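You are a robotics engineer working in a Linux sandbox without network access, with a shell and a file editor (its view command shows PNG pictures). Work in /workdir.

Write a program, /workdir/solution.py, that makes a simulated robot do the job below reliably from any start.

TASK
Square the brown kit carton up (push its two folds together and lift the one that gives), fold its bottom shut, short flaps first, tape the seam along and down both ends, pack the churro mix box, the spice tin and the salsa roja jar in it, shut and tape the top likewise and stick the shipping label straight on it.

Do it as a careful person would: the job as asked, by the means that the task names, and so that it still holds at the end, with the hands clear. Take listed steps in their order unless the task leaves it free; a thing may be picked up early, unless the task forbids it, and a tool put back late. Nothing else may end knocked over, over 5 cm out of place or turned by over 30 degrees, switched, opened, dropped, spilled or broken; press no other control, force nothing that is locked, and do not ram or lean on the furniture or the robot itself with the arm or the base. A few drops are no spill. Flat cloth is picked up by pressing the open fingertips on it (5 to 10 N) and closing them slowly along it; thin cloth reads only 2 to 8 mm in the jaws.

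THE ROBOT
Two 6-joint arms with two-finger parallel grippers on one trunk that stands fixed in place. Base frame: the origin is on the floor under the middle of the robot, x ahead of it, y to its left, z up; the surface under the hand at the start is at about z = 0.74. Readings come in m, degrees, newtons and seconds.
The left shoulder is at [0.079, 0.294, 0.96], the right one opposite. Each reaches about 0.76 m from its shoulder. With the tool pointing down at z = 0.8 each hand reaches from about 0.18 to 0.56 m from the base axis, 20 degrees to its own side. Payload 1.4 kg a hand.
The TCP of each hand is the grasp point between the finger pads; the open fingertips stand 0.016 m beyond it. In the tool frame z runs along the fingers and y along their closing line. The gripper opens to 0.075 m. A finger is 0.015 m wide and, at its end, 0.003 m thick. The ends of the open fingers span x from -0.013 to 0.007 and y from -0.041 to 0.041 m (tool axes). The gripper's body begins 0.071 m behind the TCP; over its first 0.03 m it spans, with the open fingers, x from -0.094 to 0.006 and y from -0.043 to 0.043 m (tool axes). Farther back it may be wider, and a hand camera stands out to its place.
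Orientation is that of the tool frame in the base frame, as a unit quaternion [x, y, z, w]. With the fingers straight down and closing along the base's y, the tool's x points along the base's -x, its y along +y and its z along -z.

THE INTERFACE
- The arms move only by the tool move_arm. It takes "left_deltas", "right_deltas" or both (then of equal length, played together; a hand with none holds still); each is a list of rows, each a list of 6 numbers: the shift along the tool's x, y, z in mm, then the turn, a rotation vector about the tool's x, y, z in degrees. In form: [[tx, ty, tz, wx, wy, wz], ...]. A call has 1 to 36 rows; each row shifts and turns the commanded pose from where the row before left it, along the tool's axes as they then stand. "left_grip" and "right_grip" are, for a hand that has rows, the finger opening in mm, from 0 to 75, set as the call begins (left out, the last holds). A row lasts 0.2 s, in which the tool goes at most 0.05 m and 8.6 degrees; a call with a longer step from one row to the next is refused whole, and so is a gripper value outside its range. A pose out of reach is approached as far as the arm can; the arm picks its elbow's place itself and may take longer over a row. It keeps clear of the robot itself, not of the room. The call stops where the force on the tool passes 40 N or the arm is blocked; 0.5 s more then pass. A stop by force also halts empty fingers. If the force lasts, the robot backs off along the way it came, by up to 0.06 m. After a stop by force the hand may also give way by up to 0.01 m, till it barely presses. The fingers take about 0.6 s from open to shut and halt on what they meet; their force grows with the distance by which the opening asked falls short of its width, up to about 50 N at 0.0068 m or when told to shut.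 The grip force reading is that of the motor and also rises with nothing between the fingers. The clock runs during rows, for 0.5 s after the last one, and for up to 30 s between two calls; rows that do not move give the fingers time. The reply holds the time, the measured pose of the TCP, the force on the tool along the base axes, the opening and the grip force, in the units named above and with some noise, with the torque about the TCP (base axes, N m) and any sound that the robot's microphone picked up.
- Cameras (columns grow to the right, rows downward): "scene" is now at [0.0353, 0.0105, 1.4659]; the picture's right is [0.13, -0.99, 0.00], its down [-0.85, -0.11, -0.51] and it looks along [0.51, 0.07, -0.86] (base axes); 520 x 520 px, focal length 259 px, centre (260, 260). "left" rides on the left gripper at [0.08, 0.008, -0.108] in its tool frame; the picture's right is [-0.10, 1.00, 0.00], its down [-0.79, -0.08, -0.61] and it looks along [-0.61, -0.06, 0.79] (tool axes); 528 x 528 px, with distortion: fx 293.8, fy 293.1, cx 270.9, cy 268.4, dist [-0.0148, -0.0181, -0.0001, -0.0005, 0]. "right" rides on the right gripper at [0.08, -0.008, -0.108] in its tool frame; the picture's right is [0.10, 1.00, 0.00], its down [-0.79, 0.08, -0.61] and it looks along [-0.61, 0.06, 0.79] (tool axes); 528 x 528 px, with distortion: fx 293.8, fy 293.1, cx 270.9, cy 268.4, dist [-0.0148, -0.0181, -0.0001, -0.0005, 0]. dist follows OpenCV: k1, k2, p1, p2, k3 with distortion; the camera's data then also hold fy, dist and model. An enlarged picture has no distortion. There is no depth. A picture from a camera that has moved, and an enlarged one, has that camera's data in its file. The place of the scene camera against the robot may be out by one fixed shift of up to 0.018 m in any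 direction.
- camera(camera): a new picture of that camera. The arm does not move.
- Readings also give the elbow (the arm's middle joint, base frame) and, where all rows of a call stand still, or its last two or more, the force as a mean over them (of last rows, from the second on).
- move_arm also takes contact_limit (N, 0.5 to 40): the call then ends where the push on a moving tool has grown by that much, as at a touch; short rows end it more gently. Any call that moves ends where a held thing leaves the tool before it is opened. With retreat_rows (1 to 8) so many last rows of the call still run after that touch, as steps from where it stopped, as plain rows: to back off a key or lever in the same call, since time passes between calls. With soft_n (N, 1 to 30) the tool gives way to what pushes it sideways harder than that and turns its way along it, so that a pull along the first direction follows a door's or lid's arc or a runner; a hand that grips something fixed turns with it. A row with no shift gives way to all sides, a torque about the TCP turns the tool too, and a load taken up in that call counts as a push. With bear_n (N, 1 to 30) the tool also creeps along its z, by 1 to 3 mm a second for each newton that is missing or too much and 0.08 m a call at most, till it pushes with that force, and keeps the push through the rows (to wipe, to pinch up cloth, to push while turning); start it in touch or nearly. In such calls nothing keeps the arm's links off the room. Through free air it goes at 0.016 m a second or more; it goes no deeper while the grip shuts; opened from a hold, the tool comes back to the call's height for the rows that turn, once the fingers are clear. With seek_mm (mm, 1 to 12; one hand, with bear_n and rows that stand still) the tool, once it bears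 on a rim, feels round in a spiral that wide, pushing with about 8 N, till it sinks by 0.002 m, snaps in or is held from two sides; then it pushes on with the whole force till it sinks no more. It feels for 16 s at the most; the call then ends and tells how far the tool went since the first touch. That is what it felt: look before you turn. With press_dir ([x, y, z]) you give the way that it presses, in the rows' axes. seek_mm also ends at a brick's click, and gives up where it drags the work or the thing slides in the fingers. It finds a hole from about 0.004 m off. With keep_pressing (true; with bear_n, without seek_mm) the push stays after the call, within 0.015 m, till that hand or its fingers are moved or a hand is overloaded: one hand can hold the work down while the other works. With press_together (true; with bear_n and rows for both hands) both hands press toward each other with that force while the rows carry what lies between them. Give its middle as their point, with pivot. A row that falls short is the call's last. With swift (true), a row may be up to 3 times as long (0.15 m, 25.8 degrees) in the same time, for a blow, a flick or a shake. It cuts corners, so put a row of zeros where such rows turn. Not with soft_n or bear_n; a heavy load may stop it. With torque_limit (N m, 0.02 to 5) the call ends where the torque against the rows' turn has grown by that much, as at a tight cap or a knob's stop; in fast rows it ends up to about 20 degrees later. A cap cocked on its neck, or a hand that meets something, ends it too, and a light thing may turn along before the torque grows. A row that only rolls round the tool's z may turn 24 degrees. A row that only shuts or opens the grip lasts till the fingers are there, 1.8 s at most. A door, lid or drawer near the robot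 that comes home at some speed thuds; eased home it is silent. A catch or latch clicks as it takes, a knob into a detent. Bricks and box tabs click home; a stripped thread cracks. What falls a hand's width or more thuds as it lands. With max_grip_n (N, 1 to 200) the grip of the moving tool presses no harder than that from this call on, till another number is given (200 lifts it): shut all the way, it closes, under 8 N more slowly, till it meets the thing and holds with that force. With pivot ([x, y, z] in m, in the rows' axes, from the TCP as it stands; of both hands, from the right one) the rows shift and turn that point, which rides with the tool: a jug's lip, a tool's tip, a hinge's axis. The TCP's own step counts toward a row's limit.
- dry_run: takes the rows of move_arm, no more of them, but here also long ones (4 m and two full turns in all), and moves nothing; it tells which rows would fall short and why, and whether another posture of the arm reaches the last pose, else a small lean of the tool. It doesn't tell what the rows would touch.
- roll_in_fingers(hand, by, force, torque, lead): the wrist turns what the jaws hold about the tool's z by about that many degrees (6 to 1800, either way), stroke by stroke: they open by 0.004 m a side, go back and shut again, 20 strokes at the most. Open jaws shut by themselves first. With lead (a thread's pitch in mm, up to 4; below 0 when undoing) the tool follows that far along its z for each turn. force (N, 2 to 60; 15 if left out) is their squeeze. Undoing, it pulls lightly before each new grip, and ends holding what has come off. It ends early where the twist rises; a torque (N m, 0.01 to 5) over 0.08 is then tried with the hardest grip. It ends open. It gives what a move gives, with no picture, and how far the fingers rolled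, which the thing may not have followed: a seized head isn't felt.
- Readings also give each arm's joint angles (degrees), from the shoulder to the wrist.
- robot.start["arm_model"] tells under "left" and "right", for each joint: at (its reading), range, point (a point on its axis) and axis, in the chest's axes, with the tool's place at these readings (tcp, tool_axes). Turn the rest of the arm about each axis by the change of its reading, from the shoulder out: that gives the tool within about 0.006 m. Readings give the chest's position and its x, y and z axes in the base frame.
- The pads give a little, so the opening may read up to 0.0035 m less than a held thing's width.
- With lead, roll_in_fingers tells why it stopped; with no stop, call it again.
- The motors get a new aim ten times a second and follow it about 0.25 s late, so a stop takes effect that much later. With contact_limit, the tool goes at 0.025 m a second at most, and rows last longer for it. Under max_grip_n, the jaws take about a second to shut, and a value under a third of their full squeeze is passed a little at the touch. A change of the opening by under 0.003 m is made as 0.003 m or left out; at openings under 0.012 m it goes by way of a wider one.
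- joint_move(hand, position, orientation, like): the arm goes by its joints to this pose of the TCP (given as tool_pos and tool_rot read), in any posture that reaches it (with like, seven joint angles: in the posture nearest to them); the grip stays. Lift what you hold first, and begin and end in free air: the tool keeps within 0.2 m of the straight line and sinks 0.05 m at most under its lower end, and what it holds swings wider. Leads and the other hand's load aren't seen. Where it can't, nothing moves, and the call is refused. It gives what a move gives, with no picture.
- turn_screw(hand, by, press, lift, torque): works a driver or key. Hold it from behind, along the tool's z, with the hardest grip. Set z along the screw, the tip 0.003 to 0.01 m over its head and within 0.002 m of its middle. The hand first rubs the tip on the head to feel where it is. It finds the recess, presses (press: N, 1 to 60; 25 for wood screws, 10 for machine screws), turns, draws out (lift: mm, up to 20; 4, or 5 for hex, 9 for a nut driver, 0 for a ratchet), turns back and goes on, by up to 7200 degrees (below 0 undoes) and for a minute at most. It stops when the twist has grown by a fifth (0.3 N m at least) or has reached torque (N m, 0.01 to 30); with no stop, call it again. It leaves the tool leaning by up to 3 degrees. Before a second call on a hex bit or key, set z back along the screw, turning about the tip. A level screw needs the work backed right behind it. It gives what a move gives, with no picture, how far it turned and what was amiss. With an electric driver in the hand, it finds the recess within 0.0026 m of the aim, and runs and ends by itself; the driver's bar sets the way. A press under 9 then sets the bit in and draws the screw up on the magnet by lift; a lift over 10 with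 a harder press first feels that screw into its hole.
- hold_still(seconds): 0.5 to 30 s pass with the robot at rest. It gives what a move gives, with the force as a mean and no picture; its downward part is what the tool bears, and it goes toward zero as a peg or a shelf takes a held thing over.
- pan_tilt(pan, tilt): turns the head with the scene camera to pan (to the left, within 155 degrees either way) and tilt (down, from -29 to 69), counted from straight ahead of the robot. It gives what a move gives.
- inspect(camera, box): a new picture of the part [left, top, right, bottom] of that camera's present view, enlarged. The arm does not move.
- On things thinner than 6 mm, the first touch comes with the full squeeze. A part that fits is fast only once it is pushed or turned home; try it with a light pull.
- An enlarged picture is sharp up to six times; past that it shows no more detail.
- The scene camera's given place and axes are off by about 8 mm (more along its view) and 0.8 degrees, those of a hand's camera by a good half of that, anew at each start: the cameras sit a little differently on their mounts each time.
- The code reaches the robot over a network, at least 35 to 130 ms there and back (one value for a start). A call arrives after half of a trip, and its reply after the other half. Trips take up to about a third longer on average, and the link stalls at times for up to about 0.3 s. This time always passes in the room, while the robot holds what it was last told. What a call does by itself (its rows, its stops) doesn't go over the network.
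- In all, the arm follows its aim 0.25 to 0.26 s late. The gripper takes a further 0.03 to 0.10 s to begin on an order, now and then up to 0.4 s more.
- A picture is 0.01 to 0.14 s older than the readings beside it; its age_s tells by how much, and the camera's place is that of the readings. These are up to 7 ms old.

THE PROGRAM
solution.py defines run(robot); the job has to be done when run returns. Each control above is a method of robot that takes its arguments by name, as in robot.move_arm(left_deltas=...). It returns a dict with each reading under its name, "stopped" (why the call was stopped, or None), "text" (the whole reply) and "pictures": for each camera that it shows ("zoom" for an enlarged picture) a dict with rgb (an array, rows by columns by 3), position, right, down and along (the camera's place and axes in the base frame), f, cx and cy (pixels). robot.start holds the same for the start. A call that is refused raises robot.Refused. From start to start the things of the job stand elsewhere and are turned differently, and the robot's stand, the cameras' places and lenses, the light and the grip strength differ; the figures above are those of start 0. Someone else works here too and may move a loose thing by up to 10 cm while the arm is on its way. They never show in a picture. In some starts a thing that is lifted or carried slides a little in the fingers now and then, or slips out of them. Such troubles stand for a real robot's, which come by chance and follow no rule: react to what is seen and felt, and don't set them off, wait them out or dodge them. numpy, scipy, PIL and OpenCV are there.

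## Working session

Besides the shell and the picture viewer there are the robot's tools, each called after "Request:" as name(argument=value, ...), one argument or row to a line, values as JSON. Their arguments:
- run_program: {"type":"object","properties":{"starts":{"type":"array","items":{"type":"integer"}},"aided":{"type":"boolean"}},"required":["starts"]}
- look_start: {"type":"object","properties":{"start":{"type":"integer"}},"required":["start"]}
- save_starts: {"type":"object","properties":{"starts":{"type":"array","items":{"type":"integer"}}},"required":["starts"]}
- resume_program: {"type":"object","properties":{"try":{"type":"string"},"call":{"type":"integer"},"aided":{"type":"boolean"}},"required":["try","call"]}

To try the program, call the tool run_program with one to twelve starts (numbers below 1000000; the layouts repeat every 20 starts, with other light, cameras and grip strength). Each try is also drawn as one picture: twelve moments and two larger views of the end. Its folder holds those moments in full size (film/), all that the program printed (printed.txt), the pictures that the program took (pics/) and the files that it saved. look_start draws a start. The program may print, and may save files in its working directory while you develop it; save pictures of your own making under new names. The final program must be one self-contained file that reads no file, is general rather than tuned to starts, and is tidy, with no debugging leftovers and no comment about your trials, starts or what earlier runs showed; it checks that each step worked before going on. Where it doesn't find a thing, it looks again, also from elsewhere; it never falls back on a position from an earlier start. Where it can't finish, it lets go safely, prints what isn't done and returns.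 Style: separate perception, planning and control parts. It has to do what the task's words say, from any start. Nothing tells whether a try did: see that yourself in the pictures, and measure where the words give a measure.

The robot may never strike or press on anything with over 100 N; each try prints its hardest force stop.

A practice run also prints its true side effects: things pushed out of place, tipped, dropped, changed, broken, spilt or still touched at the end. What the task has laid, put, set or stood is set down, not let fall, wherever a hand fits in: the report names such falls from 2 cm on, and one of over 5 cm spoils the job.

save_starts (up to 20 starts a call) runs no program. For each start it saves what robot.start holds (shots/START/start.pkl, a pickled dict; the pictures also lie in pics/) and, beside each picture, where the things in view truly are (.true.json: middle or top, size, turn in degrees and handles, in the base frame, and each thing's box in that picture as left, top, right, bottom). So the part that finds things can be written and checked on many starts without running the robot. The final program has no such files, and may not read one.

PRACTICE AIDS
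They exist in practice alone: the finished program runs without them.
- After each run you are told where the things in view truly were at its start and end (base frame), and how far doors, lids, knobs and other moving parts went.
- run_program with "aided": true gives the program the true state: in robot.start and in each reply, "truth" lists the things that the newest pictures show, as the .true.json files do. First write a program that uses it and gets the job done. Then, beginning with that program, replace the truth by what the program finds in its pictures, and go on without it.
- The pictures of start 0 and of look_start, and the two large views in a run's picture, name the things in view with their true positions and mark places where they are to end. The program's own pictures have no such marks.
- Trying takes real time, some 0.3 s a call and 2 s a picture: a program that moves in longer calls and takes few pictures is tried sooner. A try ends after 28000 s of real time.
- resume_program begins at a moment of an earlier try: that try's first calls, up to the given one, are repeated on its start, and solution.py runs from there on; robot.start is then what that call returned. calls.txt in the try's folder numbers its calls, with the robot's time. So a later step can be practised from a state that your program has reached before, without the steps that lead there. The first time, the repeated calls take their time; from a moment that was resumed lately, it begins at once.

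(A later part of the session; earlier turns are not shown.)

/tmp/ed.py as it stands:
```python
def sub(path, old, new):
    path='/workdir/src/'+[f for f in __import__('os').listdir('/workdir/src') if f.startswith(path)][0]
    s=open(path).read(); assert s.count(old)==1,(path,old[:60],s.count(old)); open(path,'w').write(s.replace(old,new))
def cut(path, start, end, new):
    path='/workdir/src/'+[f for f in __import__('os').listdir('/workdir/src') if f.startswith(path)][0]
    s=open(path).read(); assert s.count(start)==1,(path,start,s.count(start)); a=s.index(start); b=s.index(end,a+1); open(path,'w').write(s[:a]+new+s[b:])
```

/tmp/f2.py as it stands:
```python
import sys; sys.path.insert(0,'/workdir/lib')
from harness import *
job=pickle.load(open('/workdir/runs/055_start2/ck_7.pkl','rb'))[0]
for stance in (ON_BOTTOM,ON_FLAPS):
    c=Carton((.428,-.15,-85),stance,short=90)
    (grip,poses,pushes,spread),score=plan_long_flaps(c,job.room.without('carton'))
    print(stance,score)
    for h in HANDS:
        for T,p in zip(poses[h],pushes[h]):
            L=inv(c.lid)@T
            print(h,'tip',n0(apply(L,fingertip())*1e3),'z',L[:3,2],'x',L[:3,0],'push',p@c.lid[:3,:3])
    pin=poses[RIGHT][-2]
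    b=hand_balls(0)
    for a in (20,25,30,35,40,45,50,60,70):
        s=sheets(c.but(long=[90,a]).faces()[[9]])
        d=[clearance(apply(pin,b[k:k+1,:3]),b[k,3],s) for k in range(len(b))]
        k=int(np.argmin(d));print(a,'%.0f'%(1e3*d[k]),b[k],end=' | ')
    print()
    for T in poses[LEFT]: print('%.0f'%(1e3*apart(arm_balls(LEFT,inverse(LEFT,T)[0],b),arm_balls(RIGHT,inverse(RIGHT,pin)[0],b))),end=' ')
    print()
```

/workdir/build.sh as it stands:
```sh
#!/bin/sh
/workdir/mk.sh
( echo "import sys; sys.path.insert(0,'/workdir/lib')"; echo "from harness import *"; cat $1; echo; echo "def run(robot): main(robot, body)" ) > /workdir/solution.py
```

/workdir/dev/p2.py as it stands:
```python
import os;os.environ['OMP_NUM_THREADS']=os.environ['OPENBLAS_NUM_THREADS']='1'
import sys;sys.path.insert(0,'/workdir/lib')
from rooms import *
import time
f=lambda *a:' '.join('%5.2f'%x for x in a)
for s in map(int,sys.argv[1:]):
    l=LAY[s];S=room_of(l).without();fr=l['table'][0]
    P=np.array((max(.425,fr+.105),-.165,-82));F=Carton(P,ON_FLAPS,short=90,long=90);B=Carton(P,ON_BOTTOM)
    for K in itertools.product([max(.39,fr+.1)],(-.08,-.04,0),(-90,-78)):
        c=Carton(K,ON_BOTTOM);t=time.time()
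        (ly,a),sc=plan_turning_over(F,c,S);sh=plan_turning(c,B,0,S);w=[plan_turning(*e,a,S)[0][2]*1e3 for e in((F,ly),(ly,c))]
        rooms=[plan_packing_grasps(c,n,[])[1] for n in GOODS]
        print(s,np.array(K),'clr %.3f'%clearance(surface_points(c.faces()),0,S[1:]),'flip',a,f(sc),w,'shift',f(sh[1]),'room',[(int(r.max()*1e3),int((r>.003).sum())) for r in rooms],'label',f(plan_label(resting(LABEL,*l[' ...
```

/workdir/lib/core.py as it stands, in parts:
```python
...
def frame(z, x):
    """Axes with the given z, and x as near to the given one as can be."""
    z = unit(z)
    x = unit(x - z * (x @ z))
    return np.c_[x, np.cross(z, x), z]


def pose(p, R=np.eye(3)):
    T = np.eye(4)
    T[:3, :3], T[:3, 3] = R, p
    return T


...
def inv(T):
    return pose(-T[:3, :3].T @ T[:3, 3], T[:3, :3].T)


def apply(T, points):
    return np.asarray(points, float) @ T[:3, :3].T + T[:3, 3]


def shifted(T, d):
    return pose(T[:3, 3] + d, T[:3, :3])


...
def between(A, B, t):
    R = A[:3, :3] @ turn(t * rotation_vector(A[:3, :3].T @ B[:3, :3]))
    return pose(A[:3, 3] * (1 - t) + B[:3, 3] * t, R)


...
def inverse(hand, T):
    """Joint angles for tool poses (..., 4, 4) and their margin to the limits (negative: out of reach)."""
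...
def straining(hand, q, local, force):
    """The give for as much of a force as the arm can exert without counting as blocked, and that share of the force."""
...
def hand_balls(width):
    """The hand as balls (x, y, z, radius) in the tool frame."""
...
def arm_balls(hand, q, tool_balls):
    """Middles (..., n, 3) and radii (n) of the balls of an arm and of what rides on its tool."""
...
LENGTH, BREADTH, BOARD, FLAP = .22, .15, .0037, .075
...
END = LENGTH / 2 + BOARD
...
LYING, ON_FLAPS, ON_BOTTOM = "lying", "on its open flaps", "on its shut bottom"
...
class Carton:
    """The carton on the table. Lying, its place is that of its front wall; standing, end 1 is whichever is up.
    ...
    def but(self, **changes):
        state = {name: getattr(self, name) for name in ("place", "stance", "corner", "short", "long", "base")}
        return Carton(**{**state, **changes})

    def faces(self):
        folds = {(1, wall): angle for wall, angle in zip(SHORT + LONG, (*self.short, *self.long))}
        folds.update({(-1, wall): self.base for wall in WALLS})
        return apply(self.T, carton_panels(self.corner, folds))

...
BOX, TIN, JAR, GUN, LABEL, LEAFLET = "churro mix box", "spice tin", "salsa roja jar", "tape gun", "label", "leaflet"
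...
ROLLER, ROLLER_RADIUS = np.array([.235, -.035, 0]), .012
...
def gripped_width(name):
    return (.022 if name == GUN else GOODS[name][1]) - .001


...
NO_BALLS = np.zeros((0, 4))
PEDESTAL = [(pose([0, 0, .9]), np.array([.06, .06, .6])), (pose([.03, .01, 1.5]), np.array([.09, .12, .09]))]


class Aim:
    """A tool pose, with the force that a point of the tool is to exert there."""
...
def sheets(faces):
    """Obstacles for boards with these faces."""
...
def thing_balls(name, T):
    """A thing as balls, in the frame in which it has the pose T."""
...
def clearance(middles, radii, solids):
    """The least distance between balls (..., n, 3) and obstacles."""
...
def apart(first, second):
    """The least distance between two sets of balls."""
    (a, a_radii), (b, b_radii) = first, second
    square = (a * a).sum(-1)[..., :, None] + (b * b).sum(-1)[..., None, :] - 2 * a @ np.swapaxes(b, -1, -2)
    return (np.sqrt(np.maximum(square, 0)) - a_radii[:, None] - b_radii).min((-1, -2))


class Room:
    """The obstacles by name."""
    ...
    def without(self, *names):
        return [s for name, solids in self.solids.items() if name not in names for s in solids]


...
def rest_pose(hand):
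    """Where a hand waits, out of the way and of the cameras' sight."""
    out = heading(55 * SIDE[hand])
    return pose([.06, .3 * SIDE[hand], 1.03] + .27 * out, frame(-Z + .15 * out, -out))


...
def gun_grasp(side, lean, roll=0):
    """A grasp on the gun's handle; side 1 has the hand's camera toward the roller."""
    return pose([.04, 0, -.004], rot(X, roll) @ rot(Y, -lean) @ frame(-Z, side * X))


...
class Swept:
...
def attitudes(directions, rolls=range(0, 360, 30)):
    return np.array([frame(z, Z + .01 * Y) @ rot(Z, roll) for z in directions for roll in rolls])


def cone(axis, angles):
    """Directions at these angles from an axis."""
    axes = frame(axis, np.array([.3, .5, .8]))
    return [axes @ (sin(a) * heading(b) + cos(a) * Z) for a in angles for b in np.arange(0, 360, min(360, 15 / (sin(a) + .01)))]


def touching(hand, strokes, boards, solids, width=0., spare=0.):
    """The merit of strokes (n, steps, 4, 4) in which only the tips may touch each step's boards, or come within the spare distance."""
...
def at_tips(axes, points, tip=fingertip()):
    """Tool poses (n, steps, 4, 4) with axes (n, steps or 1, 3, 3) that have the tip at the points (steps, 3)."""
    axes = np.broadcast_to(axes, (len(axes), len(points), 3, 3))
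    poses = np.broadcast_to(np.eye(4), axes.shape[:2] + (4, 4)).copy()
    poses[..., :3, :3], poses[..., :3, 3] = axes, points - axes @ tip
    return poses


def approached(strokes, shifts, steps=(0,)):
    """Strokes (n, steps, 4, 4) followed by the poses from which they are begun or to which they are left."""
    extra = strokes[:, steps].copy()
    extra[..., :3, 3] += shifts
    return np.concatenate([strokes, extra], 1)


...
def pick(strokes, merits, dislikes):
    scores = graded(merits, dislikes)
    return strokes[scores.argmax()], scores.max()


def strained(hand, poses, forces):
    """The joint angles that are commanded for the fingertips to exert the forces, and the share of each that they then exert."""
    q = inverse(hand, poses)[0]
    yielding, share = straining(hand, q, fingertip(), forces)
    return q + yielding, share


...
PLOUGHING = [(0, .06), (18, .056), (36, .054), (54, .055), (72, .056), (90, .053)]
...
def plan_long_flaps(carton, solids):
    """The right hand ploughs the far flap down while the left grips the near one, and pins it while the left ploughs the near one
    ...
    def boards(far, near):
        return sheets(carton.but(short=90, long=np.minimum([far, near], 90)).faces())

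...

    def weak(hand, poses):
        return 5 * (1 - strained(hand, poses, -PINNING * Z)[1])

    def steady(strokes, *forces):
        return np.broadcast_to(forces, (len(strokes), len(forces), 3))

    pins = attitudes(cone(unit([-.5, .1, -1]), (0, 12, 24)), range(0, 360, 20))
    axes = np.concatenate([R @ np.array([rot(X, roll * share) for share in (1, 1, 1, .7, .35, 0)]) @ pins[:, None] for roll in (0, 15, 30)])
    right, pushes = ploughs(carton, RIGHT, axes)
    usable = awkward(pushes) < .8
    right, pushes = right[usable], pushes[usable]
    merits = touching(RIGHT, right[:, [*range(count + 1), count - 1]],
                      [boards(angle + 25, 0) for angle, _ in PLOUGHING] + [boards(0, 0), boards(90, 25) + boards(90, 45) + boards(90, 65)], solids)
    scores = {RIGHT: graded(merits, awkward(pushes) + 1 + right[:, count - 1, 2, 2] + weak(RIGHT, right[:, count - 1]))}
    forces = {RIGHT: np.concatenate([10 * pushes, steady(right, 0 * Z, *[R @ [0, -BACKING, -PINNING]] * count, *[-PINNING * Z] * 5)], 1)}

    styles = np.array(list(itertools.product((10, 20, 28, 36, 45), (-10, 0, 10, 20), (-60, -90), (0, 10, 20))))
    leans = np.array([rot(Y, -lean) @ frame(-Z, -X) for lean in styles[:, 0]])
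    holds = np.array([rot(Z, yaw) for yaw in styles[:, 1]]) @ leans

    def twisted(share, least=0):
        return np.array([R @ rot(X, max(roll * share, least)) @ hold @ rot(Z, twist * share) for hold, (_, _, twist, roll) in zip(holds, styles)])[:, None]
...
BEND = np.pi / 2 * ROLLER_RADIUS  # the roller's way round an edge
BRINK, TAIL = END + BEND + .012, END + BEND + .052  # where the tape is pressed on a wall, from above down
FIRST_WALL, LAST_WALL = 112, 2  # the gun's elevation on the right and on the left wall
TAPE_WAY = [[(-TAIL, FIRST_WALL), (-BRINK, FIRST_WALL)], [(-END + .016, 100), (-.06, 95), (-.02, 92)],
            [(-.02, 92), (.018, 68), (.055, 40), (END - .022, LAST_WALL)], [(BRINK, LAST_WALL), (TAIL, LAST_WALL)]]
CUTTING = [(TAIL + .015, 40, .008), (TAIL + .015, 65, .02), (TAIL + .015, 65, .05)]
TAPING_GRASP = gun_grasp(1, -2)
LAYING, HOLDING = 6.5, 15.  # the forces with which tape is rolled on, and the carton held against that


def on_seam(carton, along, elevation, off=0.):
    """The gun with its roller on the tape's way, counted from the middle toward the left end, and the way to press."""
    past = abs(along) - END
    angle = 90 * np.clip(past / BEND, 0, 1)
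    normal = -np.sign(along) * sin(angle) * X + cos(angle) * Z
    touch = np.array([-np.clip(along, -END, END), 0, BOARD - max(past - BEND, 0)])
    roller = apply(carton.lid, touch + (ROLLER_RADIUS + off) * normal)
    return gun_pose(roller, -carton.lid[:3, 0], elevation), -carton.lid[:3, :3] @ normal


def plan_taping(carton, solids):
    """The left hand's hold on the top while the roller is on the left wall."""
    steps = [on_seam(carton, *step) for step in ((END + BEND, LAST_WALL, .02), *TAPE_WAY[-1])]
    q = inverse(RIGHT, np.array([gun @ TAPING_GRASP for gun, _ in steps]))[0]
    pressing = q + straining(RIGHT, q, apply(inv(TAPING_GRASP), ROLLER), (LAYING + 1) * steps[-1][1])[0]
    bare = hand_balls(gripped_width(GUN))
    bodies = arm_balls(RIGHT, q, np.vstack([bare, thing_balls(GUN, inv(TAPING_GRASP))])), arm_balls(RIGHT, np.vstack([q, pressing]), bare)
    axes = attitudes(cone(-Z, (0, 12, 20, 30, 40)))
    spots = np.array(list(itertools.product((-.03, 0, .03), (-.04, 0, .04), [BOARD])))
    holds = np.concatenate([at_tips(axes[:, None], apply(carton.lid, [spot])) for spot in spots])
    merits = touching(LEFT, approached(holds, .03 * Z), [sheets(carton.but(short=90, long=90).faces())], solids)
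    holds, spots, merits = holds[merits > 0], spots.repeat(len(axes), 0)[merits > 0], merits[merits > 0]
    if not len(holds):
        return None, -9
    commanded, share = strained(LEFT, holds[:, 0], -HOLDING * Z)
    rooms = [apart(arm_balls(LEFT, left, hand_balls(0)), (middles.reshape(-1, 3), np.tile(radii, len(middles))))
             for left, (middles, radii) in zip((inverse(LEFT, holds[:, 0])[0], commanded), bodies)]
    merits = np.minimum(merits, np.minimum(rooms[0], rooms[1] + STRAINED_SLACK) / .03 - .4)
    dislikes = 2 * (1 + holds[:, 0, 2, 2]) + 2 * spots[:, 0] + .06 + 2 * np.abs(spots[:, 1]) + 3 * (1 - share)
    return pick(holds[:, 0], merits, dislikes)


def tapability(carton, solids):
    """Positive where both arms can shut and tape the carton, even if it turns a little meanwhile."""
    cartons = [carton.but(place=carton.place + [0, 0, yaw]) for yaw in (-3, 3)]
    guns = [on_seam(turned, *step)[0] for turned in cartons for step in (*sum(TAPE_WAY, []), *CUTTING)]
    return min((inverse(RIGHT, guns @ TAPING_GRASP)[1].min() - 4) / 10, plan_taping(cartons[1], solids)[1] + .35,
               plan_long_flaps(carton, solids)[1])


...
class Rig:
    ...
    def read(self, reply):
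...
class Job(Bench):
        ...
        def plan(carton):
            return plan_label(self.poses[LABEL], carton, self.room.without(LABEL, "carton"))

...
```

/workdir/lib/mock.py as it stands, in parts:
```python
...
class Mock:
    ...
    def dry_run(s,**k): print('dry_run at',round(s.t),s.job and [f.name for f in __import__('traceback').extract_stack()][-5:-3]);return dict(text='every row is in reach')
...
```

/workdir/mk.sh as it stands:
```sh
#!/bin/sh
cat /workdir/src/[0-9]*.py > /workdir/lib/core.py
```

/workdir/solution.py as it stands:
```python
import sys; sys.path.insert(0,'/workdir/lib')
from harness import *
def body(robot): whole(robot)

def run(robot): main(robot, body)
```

```bash
cd /workdir; cat /tmp/a2.py; cat /tmp/p2.py; cat /tmp/ed.py; cat dd; cat dev/m10.py
```

```text
import sys,glob,pickle,re
sys.path.insert(0,'lib')
from harness import *
job,_,_=pickle.load(open('runs/055_start7/ck_2.pkl','rb'))
solids=job.room.without('carton',GUN,*GOODS)
for st in (ON_FLAPS,):
  for place in ((.412,-.154,-86),(.421,-.147,-85),(.435,-.15,-85)):
    carton=Carton(place,st,short=90,long=90)
    steps = [on_seam(carton, *step) for step in ((END + BEND, LAST_WALL, .02), *TAPE_WAY[-1])]
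    q = inverse(RIGHT, np.array([gun @ TAPING_GRASP for gun, _ in steps]))[0]
    pressing = q + straining(RIGHT, q, apply(inv(TAPING_GRASP), ROLLER), (LAYING + 1) * steps[-1][1])[0]
    bare = hand_balls(gripped_width(GUN))
    bodies = arm_balls(RIGHT, q, np.vstack([bare, thing_balls(GUN, inv(TAPING_GRASP))])), arm_balls(RIGHT, np.vstack([q, pressing]), bare)
    if place[0]==.412: print('right q',q.round(0),'places',chain(RIGHT,q[1])[1].round(3),chain(RIGHT,q[1])[0].round(2))
    axes = attitudes(cone(-Z, (0, 12, 20, 30, 40,50,60)))
    spots = np.array(list(itertools.product((-.09,-.06,-.03, 0, .03,.06), (-.06,-.04, 0, .04), [BOARD])))
    holds = np.concatenate([at_tips(axes[:, None], apply(carton.lid, [spot])) for spot in spots])
    merits = touching(LEFT, approached(holds, .03 * Z), [sheets(carton.but(short=90, long=90).faces())], solids)
    holds, spots, merits = holds[merits > 0], spots.repeat(len(axes), 0)[merits > 0], merits[merits > 0]
    commanded, share = strained(LEFT, holds[:, 0], -HOLDING * Z)
    rooms = np.array([np.concatenate([apart(arm_balls(LEFT, l, hand_balls(0)), (middles.reshape(-1, 3), np.tile(radii, len(middles)))) for l in np.array_split(left,20)])
             for left, (middles, radii) in zip((inverse(LEFT, holds[:, 0])[0], commanded), bodies)])
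    sc=np.minimum(rooms.min(0),merits*.04)*(share>.9)
    print(place)
    for x in np.unique(spots[:,0]):
        for y in np.unique(spots[:,1]):
            m=np.flatnonzero((spots[:,0]==x)&(spots[:,1]==y))
            if len(m):
                k=m[sc[m].argmax()]
                if sc[k]>.02: print('  ',n0(spots[k]*1e3),n0(rooms[:,k]*1e3),'%.2f'%merits[k],'%.2f'%share[k],n0(holds[k,0,:3,2]*100),n0(holds[k,0,:3,0]*100))
import sys;sys.path.insert(0,'/workdir/lib')
from harness import *
PL=[solid(pose([.0525,0,.873]),[.225,.86,.04])]
for s,n,lag in((0,264,[8,-19,39]),(3,187,[2,-5,19])):
    v=get_view(f'runs/055_start{s}/view_{n}.pkl');T=forward(LEFT,v.readings[LEFT]);G=v.state[0].ground[:3,:3]
    at=T@pose(APPROACH*Z)
    for P in (T,shifted(at,G@np.array(lag)/1e3),at):
        q=inverse(LEFT,P)[0];B,R=arm_balls(LEFT,q,hand_balls(OPEN));c=np.array([clearance(B[k:k+1],R[k:k+1],PL) for k in range(len(B))]);nh=len(hand_balls(OPEN));c[nh:nh+2]=1
        print(s,n0(q),n0(P[:3,2]*100),'clear',n0(np.sort(c)[:3]*1e3),np.argsort(c)[:3]-nh,B[c.argmin()].round(3))
for s,place in((14,(.426,-.151,-85)),(15,(.424,-.145,-84)),(17,(.426,-.149,-86)),(4,(.425,-.146,-87))):
    c=Carton(place,ON_BOTTOM);o=[]
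    for st in [*TAPE_WAY[-1],(TAIL+.01,2,.008),*CUTTING]:
        g,_=on_seam(c,*st);q,m=inverse(RIGHT,shifted(g,-.008*Z)@TAPING_GRASP);B,R=arm_balls(RIGHT,q,hand_balls(.022));k=np.arange(len(B))>nh+2
        o.append(clearance(B[k],R[k],PL))
    print(s,n0(np.array(o)*1e3))
def sub(path, old, new):
    path='/workdir/src/'+[f for f in __import__('os').listdir('/workdir/src') if f.startswith(path)][0]
    s=open(path).read(); assert s.count(old)==1,(path,old[:60],s.count(old)); open(path,'w').write(s.replace(old,new))
def cut(path, start, end, new):
    path='/workdir/src/'+[f for f in __import__('os').listdir('/workdir/src') if f.startswith(path)][0]
    s=open(path).read(); assert s.count(start)==1,(path,start,s.count(start)); a=s.index(start); b=s.index(end,a+1); open(path,'w').write(s[:a]+new+s[b:])
#!/bin/sh
# dry runs, two at a time; prints failures and totals
cd /workdir; ./build.sh ${SCRIPT:-dev/full.py}
printf '%s\n' "$@" | xargs -P2 -I{} sh -c 'timeout 400 python dry.py {} > /tmp/d{}.txt 2>&1'
for s in "$@"; do grep -E "${PAT:-^==|FAIL|Error|core.py|False \[|found}" /tmp/d$s.txt | cut -c1-170 | head -${N:-12}; done
import sys;sys.path.insert(0,'lib')
from core import *
S=Room().without()
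stance=(ON_FLAPS,ON_BOTTOM)[int(sys.argv[1])]
for x in (.41,.44,.47):
  for y in (-.17,-.135,-.1):
    out=[]
    for yaw in (-96,-89,-82,-75):
      c=Carton((x,y,yaw),stance,short=90,long=90)
      m=min(inverse(RIGHT,on_seam(c,a,e,o)[0]@TAPING_GRASP)[1] for a,e,o in ((-TAIL,112,.035),(-TAIL,112,0),(-.1,100,0),(-.02,92,0),(.06,40,0),(.095,2,0),(TAIL,2,.012),(TAIL+.015,65,.05)))
      u=c.but(short=0,long=0)
      cr=min(plan_creasing(u,w,S)[1] for w in SHORT);ov=plan_overbending(u.but(short=CREASED),S)[1]
      out.append('m%3.0f t%4.1f l%4.1f s%4.1f'%(m,plan_taping(c,S)[1],plan_long_flaps(c.but(long=0),S)[1],min(cr,ov)))
    print(x,'%.3f'%y,' | '.join(out),flush=True)
```

```bash
cd /workdir; cp -r src /tmp/src_055; cat > /tmp/e1.py <<'E'
exec(open('/tmp/ed.py').read())
sub('50','''PEDESTAL = [(pose([0, 0, .9]), np.array([.06, .06, .6])), (pose([.03, .01, 1.5]), np.array([.09, .12, .09]))]
''','''PLATFORM = [(pose([.145, 0, .873]), np.array([.005, .43, .02])), (pose([.045, 0, .873]), np.array([.105, .2, .02]))]  # under the shoulders
PEDESTAL = PLATFORM + [(pose([0, 0, .9]), np.array([.06, .06, .6])), (pose([.03, .01, 1.5]), np.array([.09, .12, .09]))]
''')
cut('54','BRINK, TAIL = END','def on_seam','''BRINK, TAIL = END + BEND + .012, END + BEND + .052  # where the tape is pressed on a wall, from above down
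FIRST_WALL, LAST_WALLS = 112, (2, 10, 18, 26)  # the gun's elevation on the right wall, and the choices on the left one
CUTTING = [(TAIL + .015, 40, .008), (TAIL + .015, 65, .02), (TAIL + .015, 65, .05)]
TAPING_GRASP = gun_grasp(1, -2)
LAYING, HOLDING = 6.5, np.array([-2.5, 0, -17])  # the forces with which tape is rolled on, and the carton held against that


def tape_way(last):
    """The places (along, elevation) of the roller: on the right wall, on either half of the seam and on the left wall."""
    return [[(-TAIL, FIRST_WALL), (-BRINK, FIRST_WALL)], [(-END + .016, 100), (-.06, 95), (-.02, 92)],
            [(-.02, 92), (.018, 68), (.055, 40), (END - .022, last)], [(BRINK, last), (TAIL, last)]]


''')
cut('54','def plan_taping','def tapability','''def plan_taping(carton, solids):
    """The gun's elevation on the left wall, and the left hand's hold on the top meanwhile."""
    axes = attitudes(cone(-Z, (0, 15, 28, 40, 50)))
    spots = np.array(list(itertools.product((-.08, -.045, 0), (-.05, 0, .04), [BOARD])))
    holds = np.concatenate([at_tips(axes[:, None], apply(carton.lid, [spot])) for spot in spots])
    merits = touching(LEFT, approached(holds, .03 * Z), [sheets(carton.but(short=90, long=90).faces())], solids)
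    holds, spots, merits = holds[merits > 0, 0], spots.repeat(len(axes), 0)[merits > 0], merits[merits > 0]
    force, bare = carton.lid[:3, :3] @ HOLDING, hand_balls(gripped_width(GUN))
    commanded, share = strained(LEFT, holds, force)
    lefts = [arm_balls(LEFT, q, hand_balls(0)) for q in (inverse(LEFT, holds)[0], commanded)]
    dislikes = 1.2 * (1 + holds[:, 2, 2]) + 2 * np.abs(spots[:, 1]) + 3 * (1 - share)
    plans = []
    for last in LAST_WALLS * bool(len(holds)):
        steps = [on_seam(carton, along, last, off) for along, off in ((END + BEND, .02), (BRINK, 0), (TAIL + .012, 0))]
        q, margin = inverse(RIGHT, np.array([gun @ TAPING_GRASP for gun, _ in steps]))
        pressing = q + straining(RIGHT, q, apply(inv(TAPING_GRASP), ROLLER), (LAYING + 1) * steps[-1][1])[0]
        rights = arm_balls(RIGHT, q, np.vstack([bare, thing_balls(GUN, inv(TAPING_GRASP))])), arm_balls(RIGHT, np.vstack([q, pressing]), bare)
        own = min(clearance(*rights[1], PLATFORM).min() / .015, (margin.min() - 2) / 8, 1)
        if own > 0:
            room = np.min([apart(left, (middle, radii)) for left, (middles, radii) in zip(lefts, rights) for middle in middles], 0)
            hold, score = pick(holds, np.minimum(np.minimum(merits, own), (room - .012) / .022), dislikes)
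            plans.append(((last, Aim(hold, force)), score))
    return max(plans, key=lambda plan: plan[1], default=(None, -9))


''')
cut('54','def tapability','plan_long_flaps(carton, solids)[1])','''def tapability(carton, solids):
    """Positive where both arms can shut and tape the carton, even if it turns a little meanwhile."""
    cartons = [carton.but(place=carton.place + [0, 0, yaw]) for yaw in (-3, 3)]
    guns = [on_seam(turned, *step)[0] for turned in cartons for step in (*sum(tape_way(LAST_WALLS[1])[:3], []), *CUTTING)]
    return min((inverse(RIGHT, guns @ TAPING_GRASP)[1].min() - 4) / 10, plan_taping(cartons[1], solids)[1] + .2,
               ''')
sub('54','''for share in (1, 1, 1, .7, .35, 0)]) @ pins[:, None] for roll in (0, 15, 30)])''','''for share in (1, 1, 1, 1, .8, 0)]) @ pins[:, None] for roll in (0, 15, 30, 42)])''')
sub('54','''    merits = touching(RIGHT, right[:, [*range(count + 1), count - 1]],
                      [boards(angle + 25, 0) for angle, _ in PLOUGHING] + [boards(0, 0), boards(90, 25) + boards(90, 45) + boards(90, 65)], solids)
''','''    merits = touching(RIGHT, right, [boards(angle + 25, 0) for angle, _ in PLOUGHING] + [boards(0, 0)], solids)
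    swinging = sheets([carton.but(long=angle).faces()[9] for angle in (30, 45)])
    passing = clearance(*arm_balls(RIGHT, inverse(RIGHT, right[:, count - 1])[0], hand_balls(0)), swinging)
    merits = np.minimum(merits, (passing - .014) / .018)
''')
E
python /tmp/e1.py && ./mk.sh && cat > dev/m11.py <<'E'
import sys,time;sys.path.insert(0,'lib')
from core import *
S=Room().without()
stance=(ON_FLAPS,ON_BOTTOM)[int(sys.argv[1])]
for x in (.41,.43,.45,.47):
  for y in (-.18,-.15,-.12):
    out=[]
    for yaw in (-94,-89,-84,-79):
      c=Carton((x,y,yaw),stance,short=90,long=90)
      m=min(inverse(RIGHT,on_seam(c,*s)[0]@TAPING_GRASP)[1] for s in [(-TAIL,112,.035),*sum(tape_way(10)[:3],[]),*CUTTING])
      t0=time.time();p,s=plan_taping(c,S);t=time.time()-t0
      out.append('m%3.0f t%4.1f e%2d l%4.1f'%(m,s,p[0] if p else 0,plan_long_flaps(c.but(long=0),S)[1]))
    print(x,'%.3f'%y,' | '.join(out),'%.1fs'%t,flush=True)
E
(python dev/m11.py 0 > /tmp/o0.txt 2>&1 &) ; python dev/m11.py 1 > /tmp/o1.txt 2>&1; sleep 5; cat /tmp/o0.txt; echo; cat /tmp/o1.txt
```

```text
0.41 -0.180 m 16 t 0.2 e 2 l 0.7 | m 20 t-0.1 e 2 l 0.6 | m 25 t-1.3 e10 l 0.6 | m 29 t-9.0 e18 l 0.5 1.4s
0.41 -0.150 m 14 t 0.7 e 2 l 0.7 | m 18 t 0.5 e 2 l 0.7 | m 22 t-9.0 e10 l 0.6 | m 28 t-9.0 e18 l 0.6 1.6s
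0.41 -0.120 m 12 t 0.5 e10 l 0.7 | m 16 t 0.7 e 2 l 0.7 | m 20 t-0.5 e10 l 0.6 | m 25 t-9.0 e18 l 0.6 2.0s
0.43 -0.180 m 19 t 0.1 e 2 l 0.5 | m 24 t-0.1 e 2 l 0.6 | m 29 t-0.2 e 2 l 0.6 | m 30 t-9.0 e10 l 0.5 1.5s
0.43 -0.150 m 17 t 0.6 e 2 l 0.7 | m 21 t 0.6 e 2 l 0.6 | m 26 t 0.3 e 2 l 0.6 | m 30 t-9.0 e10 l 0.6 2.0s
0.43 -0.120 m 15 t-1.2 e18 l 0.7 | m 19 t 0.7 e 2 l 0.6 | m 24 t 0.3 e 2 l 0.6 | m 29 t-9.0 e10 l 0.6 2.4s
0.45 -0.180 m 22 t-0.0 e 2 l 0.3 | m 27 t-0.0 e 2 l 0.3 | m 31 t-0.4 e 2 l 0.4 | m 31 t-0.7 e 2 l 0.3 1.8s
0.45 -0.150 m 20 t 0.6 e 2 l 0.6 | m 25 t 0.6 e 2 l 0.6 | m 29 t 0.3 e 2 l 0.6 | m 33 t-0.5 e 2 l 0.6 2.1s
0.45 -0.120 m 18 t-9.0 e18 l 0.6 | m 23 t 0.8 e 2 l 0.6 | m 27 t 0.7 e 2 l 0.6 | m 31 t-0.2 e 2 l 0.6 2.8s
0.47 -0.180 m 26 t-0.4 e 2 l-0.0 | m 30 t-0.4 e 2 l 0.1 | m 33 t-0.5 e 2 l 0.1 | m 33 t-0.6 e 2 l 0.0 1.4s
0.47 -0.150 m 23 t 0.3 e 2 l 0.4 | m 28 t 0.3 e 2 l 0.5 | m 32 t 0.4 e 2 l 0.6 | m 34 t-0.2 e 2 l 0.4 1.9s
0.47 -0.120 m 22 t-9.0 e26 l 0.6 | m 26 t 0.4 e 2 l 0.6 | m 30 t 0.7 e 2 l 0.6 | m 33 t 0.4 e 2 l 0.5 2.5s

0.41 -0.180 m  7 t 0.6 e 2 l 0.6 | m  8 t 0.0 e10 l 0.6 | m 10 t-9.0 e26 l 0.6 | m 11 t-9.0 e 0 l 0.6 0.3s
0.41 -0.150 m  4 t 0.7 e10 l 0.7 | m  8 t 0.1 e10 l 0.7 | m  9 t-9.0 e26 l 0.6 | m 10 t-9.0 e 0 l 0.6 0.4s
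0.41 -0.120 m  2 t 0.5 e10 l 0.7 | m  7 t 0.3 e18 l 0.7 | m  9 t-9.0 e26 l 0.7 | m 10 t-9.0 e 0 l 0.6 0.4s
0.43 -0.180 m  8 t 0.6 e 2 l 0.6 | m  9 t 0.3 e 2 l 0.6 | m 11 t-9.0 e18 l 0.6 | m 13 t-9.0 e 0 l 0.5 0.3s
0.43 -0.150 m  8 t 0.7 e 2 l 0.7 | m  9 t 0.5 e10 l 0.7 | m 10 t-0.6 e18 l 0.6 | m 12 t-9.0 e 0 l 0.5 0.3s
0.43 -0.120 m  6 t 0.2 e18 l 0.7 | m  9 t 0.5 e10 l 0.7 | m  9 t-0.7 e18 l 0.7 | m 11 t-9.0 e26 l 0.6 1.3s
0.45 -0.180 m  9 t 0.4 e 2 l 0.5 | m 10 t 0.5 e 2 l 0.5 | m 12 t 0.1 e 2 l 0.5 | m 14 t-9.0 e18 l 0.5 1.3s
0.45 -0.150 m  9 t 0.7 e 2 l 0.7 | m 10 t 0.7 e 2 l 0.6 | m 11 t 0.5 e10 l 0.5 | m 13 t-9.0 e18 l 0.5 1.6s
0.45 -0.120 m  9 t 0.3 e18 l 0.7 | m  9 t 0.9 e10 l 0.7 | m 11 t 0.4 e10 l 0.7 | m 13 t-9.0 e18 l 0.6 2.0s
0.47 -0.180 m 10 t 0.3 e 2 l 0.3 | m 12 t 0.5 e 2 l 0.3 | m 14 t 0.3 e 2 l 0.2 | m 16 t-0.7 e10 l 0.3 1.7s
0.47 -0.150 m 10 t 0.2 e10 l 0.7 | m 11 t 0.7 e 2 l 0.6 | m 13 t 0.7 e 2 l 0.5 | m 15 t-0.2 e10 l 0.5 2.0s
0.47 -0.120 m  9 t-9.0 e26 l 0.7 | m 10 t 0.8 e10 l 0.7 | m 12 t 0.8 e10 l 0.6 | m 14 t 0.1 e10 l 0.5 2.4s
```

```bash
cd /workdir; sed -i 's/(.428,-.15,-85)/(.445,-.14,-88)/' /tmp/f2.py; python /tmp/f2.py | grep -v "^left"; cat /tmp/g1.py; sed -n 140,299p src/30_vision.py
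```

```text
on its shut bottom 0.6635828584436803
right tip [15 105 60] z [-0.296  0.607 -0.738] x [-0.378 -0.784 -0.493] push [ 0.    -0.695 -0.719]
right tip [15 79 60] z [-0.296  0.607 -0.738] x [-0.378 -0.784 -0.493] push [ 0.    -0.704 -0.711]
right tip [15 56 53] z [-0.296  0.607 -0.738] x [-0.378 -0.784 -0.493] push [ 0.    -0.674 -0.738]
right tip [15 37 41] z [-0.296  0.607 -0.738] x [-0.378 -0.784 -0.493] push [ 0.    -0.588 -0.809]
right tip [15 25 26] z [-0.296  0.493 -0.818] x [-0.378 -0.847 -0.373] push [ 0.    -0.309 -0.951]
right tip [15 22 5] z [-0.296 -0.043 -0.954] x [-0.378 -0.912  0.158] push [ 0. -0. -1.]
20 52 [ 0.08   0.    -0.115  0.019] | 25 54 [ 0.08   0.    -0.115  0.019] | 30 50 [-0.013 -0.024 -0.085  0.021] | 35 45 [-0.01  -0.014 -0.048  0.015] | 40 40 [-0.01  -0.014 -0.048  0.015] | 45 35 [-0.01  -0.014 -0.048  0.015] | 50 31 [-0.005 -0.01  -0.028  0.011] | 60 24 [-0.005 -0.01  -0.028  0.011] | 70 19 [-0.002 -0.006 -0.012  0.007] | 
43 48 59 49 47 48 46 
on its open flaps 0.5581045724324195
right tip [15 104 60] z [-0.445  0.523 -0.727] x [-0.363 -0.848 -0.387] push [ 0.    -0.711 -0.703]
right tip [15 78 60] z [-0.445  0.523 -0.727] x [-0.363 -0.848 -0.387] push [ 0.    -0.717 -0.697]
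right tip [15 55 52] z [-0.445  0.523 -0.727] x [-0.363 -0.848 -0.387] push [ 0.    -0.719 -0.695]
right tip [15 37 41] z [-0.445  0.523 -0.727] x [-0.363 -0.848 -0.387] push [ 0.    -0.588 -0.809]
right tip [15 25 26] z [-0.445  0.444 -0.778] x [-0.363 -0.884 -0.297] push [ 0.    -0.309 -0.951]
right tip [15 22 6] z [-0.445  0.089 -0.891] x [-0.363 -0.928  0.088] push [ 0. -0. -1.]
20 39 [ 0.08   0.    -0.115  0.019] | 25 40 [-0.013 -0.024 -0.085  0.021] | 30 36 [-0.013 -0.024 -0.085  0.021] | 35 32 [-0.013 -0.024 -0.085  0.021] | 40 29 [-0.013 -0.024 -0.085  0.021] | 45 27 [-0.01  -0.014 -0.048  0.015] | 50 23 [-0.01  -0.014 -0.048  0.015] | 60 18 [-0.005 -0.01  -0.028  0.011] | 70 15 [-0.005 -0.01  -0.028  0.011] | 
96 93 93 85 76 73 94 
import sys;sys.path.insert(0,'/workdir/lib')
from harness import *
import core
mix=View.mix
def mix2(self,colour):
    g,b=self.green,self.blue
    if colour=='red2': return closed(ramp(g-.8*b,-.2,-.45)*ramp(g,-.4,-.6))
    if colour=='red3': return rounded(closed(ramp(g-b,-.1,-.35)*ramp(g,-.4,-.6)))
    if colour=='red4': return closed(ramp(g-b,-.1,-.35)*ramp(g,-.4,-.6))
    return mix(self,colour)
View.mix=mix2
A=SHAPES[GUN];B=(np.concatenate([block(np.array([.128,.021,.03]),.007*X),drum(HUB_RADIUS,0,HUB,16)[16:]]),A[1])
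V={'A':(A,'warm'),'Br':(B,'red'),'B2':(B,'red2'),'B4':(B,'red4')}
res={k:{'right':[],'scene':[]} for k in V}
for p in sorted(glob.glob('runs/055_start*/view_*.pkl')):
    d,truth,names,state=pickle.load(open(p,'rb'))
    t=truth.get('red tape gun')
    if not t or not state or abs(t['handles'][0][2]-.769)>.004: continue
    if d['camera']=='right' and names[-1] in('take','put') and GUN in state[1] and ('take_gun' in names or 'seal' in names or 'move_gun' in names or 'return_gun' in names): pass
    elif d['camera']=='scene' and 'overview' in names and 'survey' in names: pass
    else: continue
    v=get_view(p);tp=np.array([*t['handles'][0][:2],t['yaw']])
    if not v.look('red',apply(resting(GUN,*tp),[HUB,0*X]))[1].all() and d['camera']=='scene': continue
    for k,(S,c) in V.items():
        core.SHAPES[GUN]=S;core.COLOURS[GUN]=c
        place,fit=fit_thing([v],GUN,tp+[.004,-.004,2],(.012,.012,8));e=place-tp
        res[k][d["camera"]].append([*(e[:2]@rot(Z,tp[2])[:2,:2]*1e3),e[2],fit,int(re.search(r"start(\d+)",p).group(1)),int(p[-7:-4])])
for cam in('right','scene'):
  for k in V:
    r=np.array(res[k][cam]);print(cam,k,len(r),'mean',r.mean(0).round(2),'sd',r.std(0).round(2),'maxu',np.abs(r[:,0]).max().round(),'fit q',np.percentile(r[:,3],[0,5,25]).round(2))
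for s in sorted(set(np.array(res['A']['right'])[:,4])):
    print(int(s),*[k+' '+n0(r[r[:,4]==s,0]) for k in('A','B2') for r in [np.array(res[k]['right'])]])
r=np.array(res['B2']['right']);print(r[(np.abs(r[:,0])>22)|(r[:,3]<.65)])
        points.append((corner + u[:, None] + v).reshape(-1, 3))
    return np.concatenate(points)


def edge_points(faces):
    return np.linspace(faces, np.roll(faces, 1, 1), 12, endpoint=False).reshape(-1, 3)


class Edges:
    """The places in a view at which the edges of a model were found."""

    def __init__(self, view, faces, colour, reach):
        self.view = view
        corners = faces.reshape(-1, 3)
        first = np.arange(len(corners))
        second, behind = first // 4 * 4 + (first + 1) % 4, first // 4 * 4 + (first + 3) % 4
        spacing = .014 if colour == "card" else .008
        counts = np.maximum(1, np.linalg.norm(corners[second] - corners, axis=1) / spacing).astype(int)
        self.first, self.second = first.repeat(counts), second.repeat(counts)
        self.share = np.concatenate([(np.arange(n) + .5) / n for n in counts])[:, None]
        points = self.points(faces)
        along = unit(corners[self.second] - corners[self.first])
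        inward = unit(corners[behind] - corners).repeat(counts, 0)
        uv = view.project(points)
        tangent = unit(view.project(points + .001 * along) - uv + 1e-9)
        self.normal = tangent[:, ::-1] * [1, -1]
        depth = ((view.project(points + .001 * inward) - uv) * self.normal).sum(1)
        self.normal *= -np.sign(depth)[:, None]
        scale = view.K[0, 0] / view.distance(points)
        eye = view.T[:3, 3]
        usable = np.abs(depth) > .00025 * scale
        usable &= (1 - nearest_hits(eye, points + .002 * inward, faces)) * view.distance(points) < .002
        outside = eye + view.rays(uv + self.normal * .003 * scale[:, None])
        beyond = nearest_hits(eye, outside, faces)
        if colour == "card":
            flush = np.abs(unit(outside - eye) * np.minimum(beyond, 9)[:, None] * np.linalg.norm(outside - eye, axis=1)[:, None]
                           + eye - points)
            usable &= (flush * np.abs(np.cross(along, inward))).sum(1) > .001
        else:
            usable &= np.isinf(beyond)
        self.found, strength = self.search(uv, tangent, colour, reach * np.maximum(scale, 500))
        usable &= strength >= 0
        self.expected = usable.sum()
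        keep = usable & (strength > .12)
        for name in ("first", "second", "share", "normal", "found"):
            setattr(self, name, getattr(self, name)[keep])
        self.scale = np.minimum(scale[keep], 1000) / scale[keep]

    def points(self, faces):
        corners = faces.reshape(-1, 3)
        return corners[self.first] * (1 - self.share) + corners[self.second] * self.share

    def search(self, uv, tangent, colour, reach):
        """Along each normal, the step away from the face's own colour; its strength is -1 where unseen."""
        span = int(min(reach.max(), 30)) + 4
        steps = np.arange(-span, span + 1.)
        line = uv[:, None] + steps[:, None] * self.normal[:, None]
        profile = np.mean([sample(self.view.channels(colour), line + k * tangent[:, None]) for k in (-2, 0, 2)], 0)
        slope = np.zeros(line.shape[:2])
        slope[:, 1:-1] = np.linalg.norm(profile[:, 2:] - profile[:, :-2], axis=-1) / 2
        own = sample(self.view.paint("brown" if colour == "card" else colour), line - 3 * self.normal[:, None])
        peak = (slope >= np.roll(slope, 1, 1)) & (slope >= np.roll(slope, -1, 1)) & (own > .6)
        if colour == "card":
            inner = np.median([np.roll(profile, k, 1) for k in (5, 7, 9)], 0)
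            change = np.linalg.norm(np.roll(profile, -1, 1) - inner, axis=-1)
            peak &= change > np.linalg.norm(np.roll(profile, 2, 1) - inner, axis=-1) + .2
        clear = sample(self.view.clear, line)
        near = np.abs(steps) <= reach[:, None]
        score = np.minimum(slope, .4) * peak * near * clear * np.exp(-(steps / reach[:, None]) ** 2)
        rows, k = np.arange(len(uv)), np.clip(score.argmax(1), 1, 2 * span - 1)
        before, at, after = slope[rows, k - 1], slope[rows, k], slope[rows, k + 1]
        offset = steps[k] + np.clip((before - after) / (2 * (before - 2 * at + after) - 1e-9), -.5, .5)
        strength = np.where(clear[:, span - 3:span + 4].min(1) > .5, at * (score[rows, k] > 0), -1)
        return uv + offset[:, None] * self.normal, strength

    def misfit(self, faces):
        """About the millimetres by which each place lies off the model's edge."""
        return ((self.view.project(self.points(faces)) - self.found) * self.normal).sum(1) * self.scale


def fit_edges(views, model, colour, start, spread, reaches=(.012, .007, .004)):
    """Fits model(values) -> faces to the views; gives the values, the share of edges met and their count."""
    values, spread = np.array(start, float), np.array(spread, float)
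    for reach in reaches:
        edges = [Edges(view, model(values), colour, reach) for view in views]

        def misfit(v):
            faces = model(v)
            return np.concatenate([e.misfit(faces) for e in edges] + [(v - start) / spread])

        values = least_squares(misfit, values, x_scale=spread, loss="cauchy", f_scale=250 * reach, max_nfev=12).x
    met = (np.abs(misfit(values)[:-len(values)]) < 2).sum()
    return values, met / max(1, sum(e.expected for e in edges)), met


def coverage(probes, colour, places):
    """For each place (x, y, yaw): how well the probes (view, points, whether the colour is wanted), set there, agree."""
    c, s = cos(places[:, 2:]), sin(places[:, 2:])
    hit, seen = 0, 0
    for view, points, wanted in probes:
        world = np.stack([places[:, :1] + c * points[:, 0] - s * points[:, 1],
                          places[:, 1:2] + s * points[:, 0] + c * points[:, 1], 0 * c + points[:, 2]], -1)
        paint, clear = view.look(colour, world)
        hit, seen = hit + (np.where(wanted, paint, 1 - paint) * clear).sum(1), seen + clear.sum(1)
    doubt = .2 * max(len(points) for _, points, _ in probes)
    return (hit + doubt / 2) / (seen + doubt)


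def all_over(views, faces):
    """Probes for the whole surface of a model."""
    points = surface_points(faces)
    return [(view, points, True) for view in views]


def around_outline(view, faces, place, depths):
    """A probe on both sides of the outline of a model that stands at the place."""
    eye = view.T[:3, 3]
    starts, ends = faces.reshape(-1, 3), np.roll(faces, -1, 1).reshape(-1, 3)
    counts = np.maximum(1, np.linalg.norm(ends - starts, axis=1) / .022).astype(int)
    share = np.concatenate([(np.arange(n) + .5) / n for n in counts])[:, None]
    along = (ends - starts).repeat(counts, 0)
    points = starts.repeat(counts, 0) + share * along
    across = unit(np.cross(points - eye, along))
    on_outline = np.not_equal(*(np.isfinite(nearest_hits(eye, points + side * .005 * across, faces)) for side in (-1, 1)))
    points = np.concatenate([(points + side * depth * across)[on_outline] for depth in depths for side in (-1, 1)])
    return view, apply(inv(planar(*place, 0)), points), np.isfinite(nearest_hits(eye, points, faces))


def search_place(probes, colour, start, spread, rounds=5, count=250):
    """The place near start at which the probes agree best with the colour."""
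    random = np.random.default_rng(0)
    best, spread = np.array(start, float), np.array(spread, float)
    for _ in range(rounds):
        places = np.vstack([best, best + random.uniform(-1, 1, (count, 3)) * spread])
        scores = coverage(probes, colour, places)
        best, spread = places[scores.argmax()], spread * .45
    return best, scores.max()


GRID_STEP = .005
GRID = np.stack(np.meshgrid(np.arange(.15, 1., GRID_STEP), np.arange(-1., .65, GRID_STEP), [0.], indexing="ij"), -1)[:, :, 0]


def colour_map(views, colour, height):
    """The colour's share over the room's plan, at this height."""
    looks = [view.look(colour, GRID + height * Z) for view in views]
    return sum(paint * clear for paint, clear in looks) / (sum(clear for _, clear in looks) + .01)


def peaks(plan, size, count):
    """Where patches of about this size stand out most."""
    n = round(size / GRID_STEP) // 2 * 2 + 1
    score = cv2.blur(plan, (n, n)) - cv2.blur(plan, (3 * n, 3 * n))
    found = []
    for _ in range(count):
        i, j = np.unravel_index(score.argmax(), score.shape)
        if score[i, j] > .08:
            found.append(GRID[i, j, :2])
        cv2.circle(score, (int(j), int(i)), n, -1, -1)
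    return found
```

```bash
cd /workdir; cat src/40_calibration.py
```

```text
# ======================================================================================
# Perception: calibration of the arms and cameras on the things on the table
# ======================================================================================

SEEN_TIP = np.array([.003, .0398, .016])  # the point of an open finger's outline, in the tool frame


def nudge(values):
    return pose(values[:3], turn(values[3:]))


def softened(misfit, scale):
    """A misfit that counts less and less beyond the scale."""
    return np.sign(misfit) * scale * np.sqrt(np.log1p((misfit / scale) ** 2))


class Calibration:
    """By how much the joints' readings and the cameras' given poses are off."""

    SPREAD = np.r_[[.01] * 3, [.55] * 3, ([.6] * 3 + [1.6] * 3 + [.004] * 3 + [.35] * 3) * 2]

    def __init__(self, values=np.zeros(30)):
        self.values = values
        self.offsets = {LEFT: values[6:12], RIGHT: values[18:24]}
        self.errors = {"scene": nudge(values[:6]), LEFT: nudge(values[12:18]), RIGHT: nudge(values[24:30])}

    def camera_pose(self, view):
        T = view.mount @ self.errors[view.camera]
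        if view.camera == "scene":
            return T
        return forward(view.camera, view.readings[view.camera] + self.offsets[view.camera]) @ T


def find_fingertips(views):
    """The two pixels at which the open fingers of a hand end, from that hand's views."""
    view, zoom, half = views[0], 4, 26
    tips = []
    for finger in (-1, 1):
        guess = view.project(apply(view.T @ inv(view.mount), SEEN_TIP * [1, finger, 1]))
        u, v = guess.astype(int) - half
        crops = np.array([w.rgb[v:v + 2 * half, u:u + 2 * half, 0] for w in views], np.float32)
        crops /= np.median(crops[:, :half // 2], axis=(1, 2))[:, None, None]
        crop = cv2.resize(np.percentile(crops, 65, axis=0), None, fx=zoom, fy=zoom, interpolation=cv2.INTER_CUBIC)
        level = (np.percentile(crop, 4) + np.median(crop[:half * zoom // 2])) / 2
        _, labels, stats, _ = cv2.connectedComponentsWithStats((crop < level).astype(np.uint8))
        rows, columns = np.nonzero(labels == 1 + stats[1:, cv2.CC_STAT_AREA].argmax())
        tips.append([u + (columns[rows <= rows.min() + zoom].mean() + .5) / zoom, v + rows.min() / zoom])
    return np.array(tips)


def align_view(view, place):
    """Turns and shifts a view until the flat carton at this place lies on its image."""
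    def outline(margin):
        corners = np.array([(-.11 - margin, -.124 - margin, .009), (.258 + margin, -.124 - margin, .009),
                            (.258 + margin, .124 + margin, .009), (-.11 - margin, .124 + margin, .009)])
        ring = np.concatenate([np.linspace(corners[k - 1], corners[k], 12) for k in range(4)])
        return apply(planar(*place, TABLE), ring)

    points = np.concatenate([outline(m) for m in (-.005, -.015, -.035, .005, .015, .035)])
    signs = np.repeat([1, -1], len(points) // 2)
    eye, random = view.T[:3, 3], np.random.default_rng(0)
    best, spread = np.zeros(3), 8.
    for _ in range(5):
        turns = np.vstack([best, best + random.uniform(-spread, spread, (300, 3))])
        paint, clear = view.look("card", points + np.cross(np.radians(turns)[:, None], points - eye))
        best, spread = turns[((paint - .5) * clear * signs).sum(1).argmax()], spread * .4
    view.T = pose(eye, turn(-best) @ view.T[:3, :3])


def calibrate(views, carton, things):
    """Fits joint offsets, camera poses and the places of all things to the edges in all views."""
    names = list(things)
    models = [(flat_carton_faces, "card")] + [(lambda v, n=n: thing_faces(n, v), COLOURS[n]) for n in names]
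    start = np.r_[np.zeros(30), carton, np.ravel([things[n] for n in names])]
    spread = np.r_[Calibration.SPREAD, [.05, .05, 10] * len(models)]
    by_hand = {hand: [view for view in views if view.camera == hand] for hand in HANDS}
    tips = {hand: find_fingertips(by_hand[hand]) for hand in HANDS}
    for view in by_hand[LEFT] + by_hand[RIGHT]:
        align_view(view, carton)

    def set_views(values):
        calibration = Calibration(values[:30])
        for view in views:
            view.T = calibration.camera_pose(view)
        return calibration, [model(place) for (model, _), place in zip(models, values[30:].reshape(-1, 3))]

    def misfit(values):
        calibration, faces = set_views(values)
        off = []
        for hand, (view, *_) in by_hand.items():
            tool = view.T @ inv(view.mount @ calibration.errors[hand])
            off.append(view.project(apply(tool, SEEN_TIP * [[1, -1, 1], [1, 1, 1]])) - tips[hand])
        return np.concatenate([e.misfit(faces[k]) for k, e in edges]), np.ravel(off)

    def cost(values):
        on_edges, on_tips = misfit(values)
        return np.r_[.15 * softened(on_edges, soft), softened(on_tips, 4), (values - start) / spread]

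    values = start.copy()
    for stage, (reach, soft) in enumerate(((.014, 8), (.01, 4), (.014, 6), (.007, 2), (.004, 1.2))):
        places, count = values[30:].reshape(-1, 3), 1 if stage < 2 else len(models)
        if stage == 2:
            for k, name in enumerate(names, 1):
                places[k] = fit_thing(views, name, places[k], (.04, .04, 10))[0]
        edges = [(k, Edges(view, model(places[k]), colour, reach))
                 for k, (model, colour) in enumerate(models[:count]) for view in views]
        edges = [(k, e) for k, e in edges if len(e.found) > 5]
        values = least_squares(cost, values, x_scale=spread, max_nfev=5).x
        calibration, _ = set_views(values)
    places = values[30:].reshape(-1, 3)
    share = np.mean(np.abs(misfit(values)[0]) < 2)
    return calibration, places[0], dict(zip(names, places[1:])), share
```

```bash
cd /workdir; cat > dev/q1.py <<'E'
def body(robot):
    b=Job(robot);rig=b.rig
    def dry(**goals):
        rows={h+'_deltas':rig.rows(h,[between(rig.commanded[h],T,t) for t in (.5,.8,1)]) for h,T in goals.items()}
        print(robot.dry_run(**rows)['text'],'\n')
    c=Carton((.426,-.151,-80),ON_BOTTOM)
    for dz in (0,-.02):
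        T=shifted(on_seam(c,TAIL+.01,2)[0],dz*Z)@TAPING_GRASP
        print('model',clearance(*arm_balls(RIGHT,inverse(RIGHT,T)[0],hand_balls(.022)),PLATFORM))
        dry(left=rest_pose(LEFT),right=T)
    for x in (.45,.44,.43,.42,.41):
        T=on_seam(Carton((x,-.15,-85),ON_BOTTOM),TAIL+.012,2)[0]@TAPING_GRASP
        print('model',x,clearance(*arm_balls(RIGHT,inverse(RIGHT,T)[0],hand_balls(.022)),PLATFORM))
        dry(left=rest_pose(LEFT),right=T)
    for y in (.05,.04,.03):
        g={h:pose([.35,SIDE[h]*y,.9],frame(-Z,-X)) for h in HANDS}
        print('model',apart(*(arm_balls(h,inverse(h,g[h])[0],hand_balls(OPEN)) for h in HANDS)))
        dry(**g)
E
./build.sh dev/q1.py
```

```text
(no output)
```

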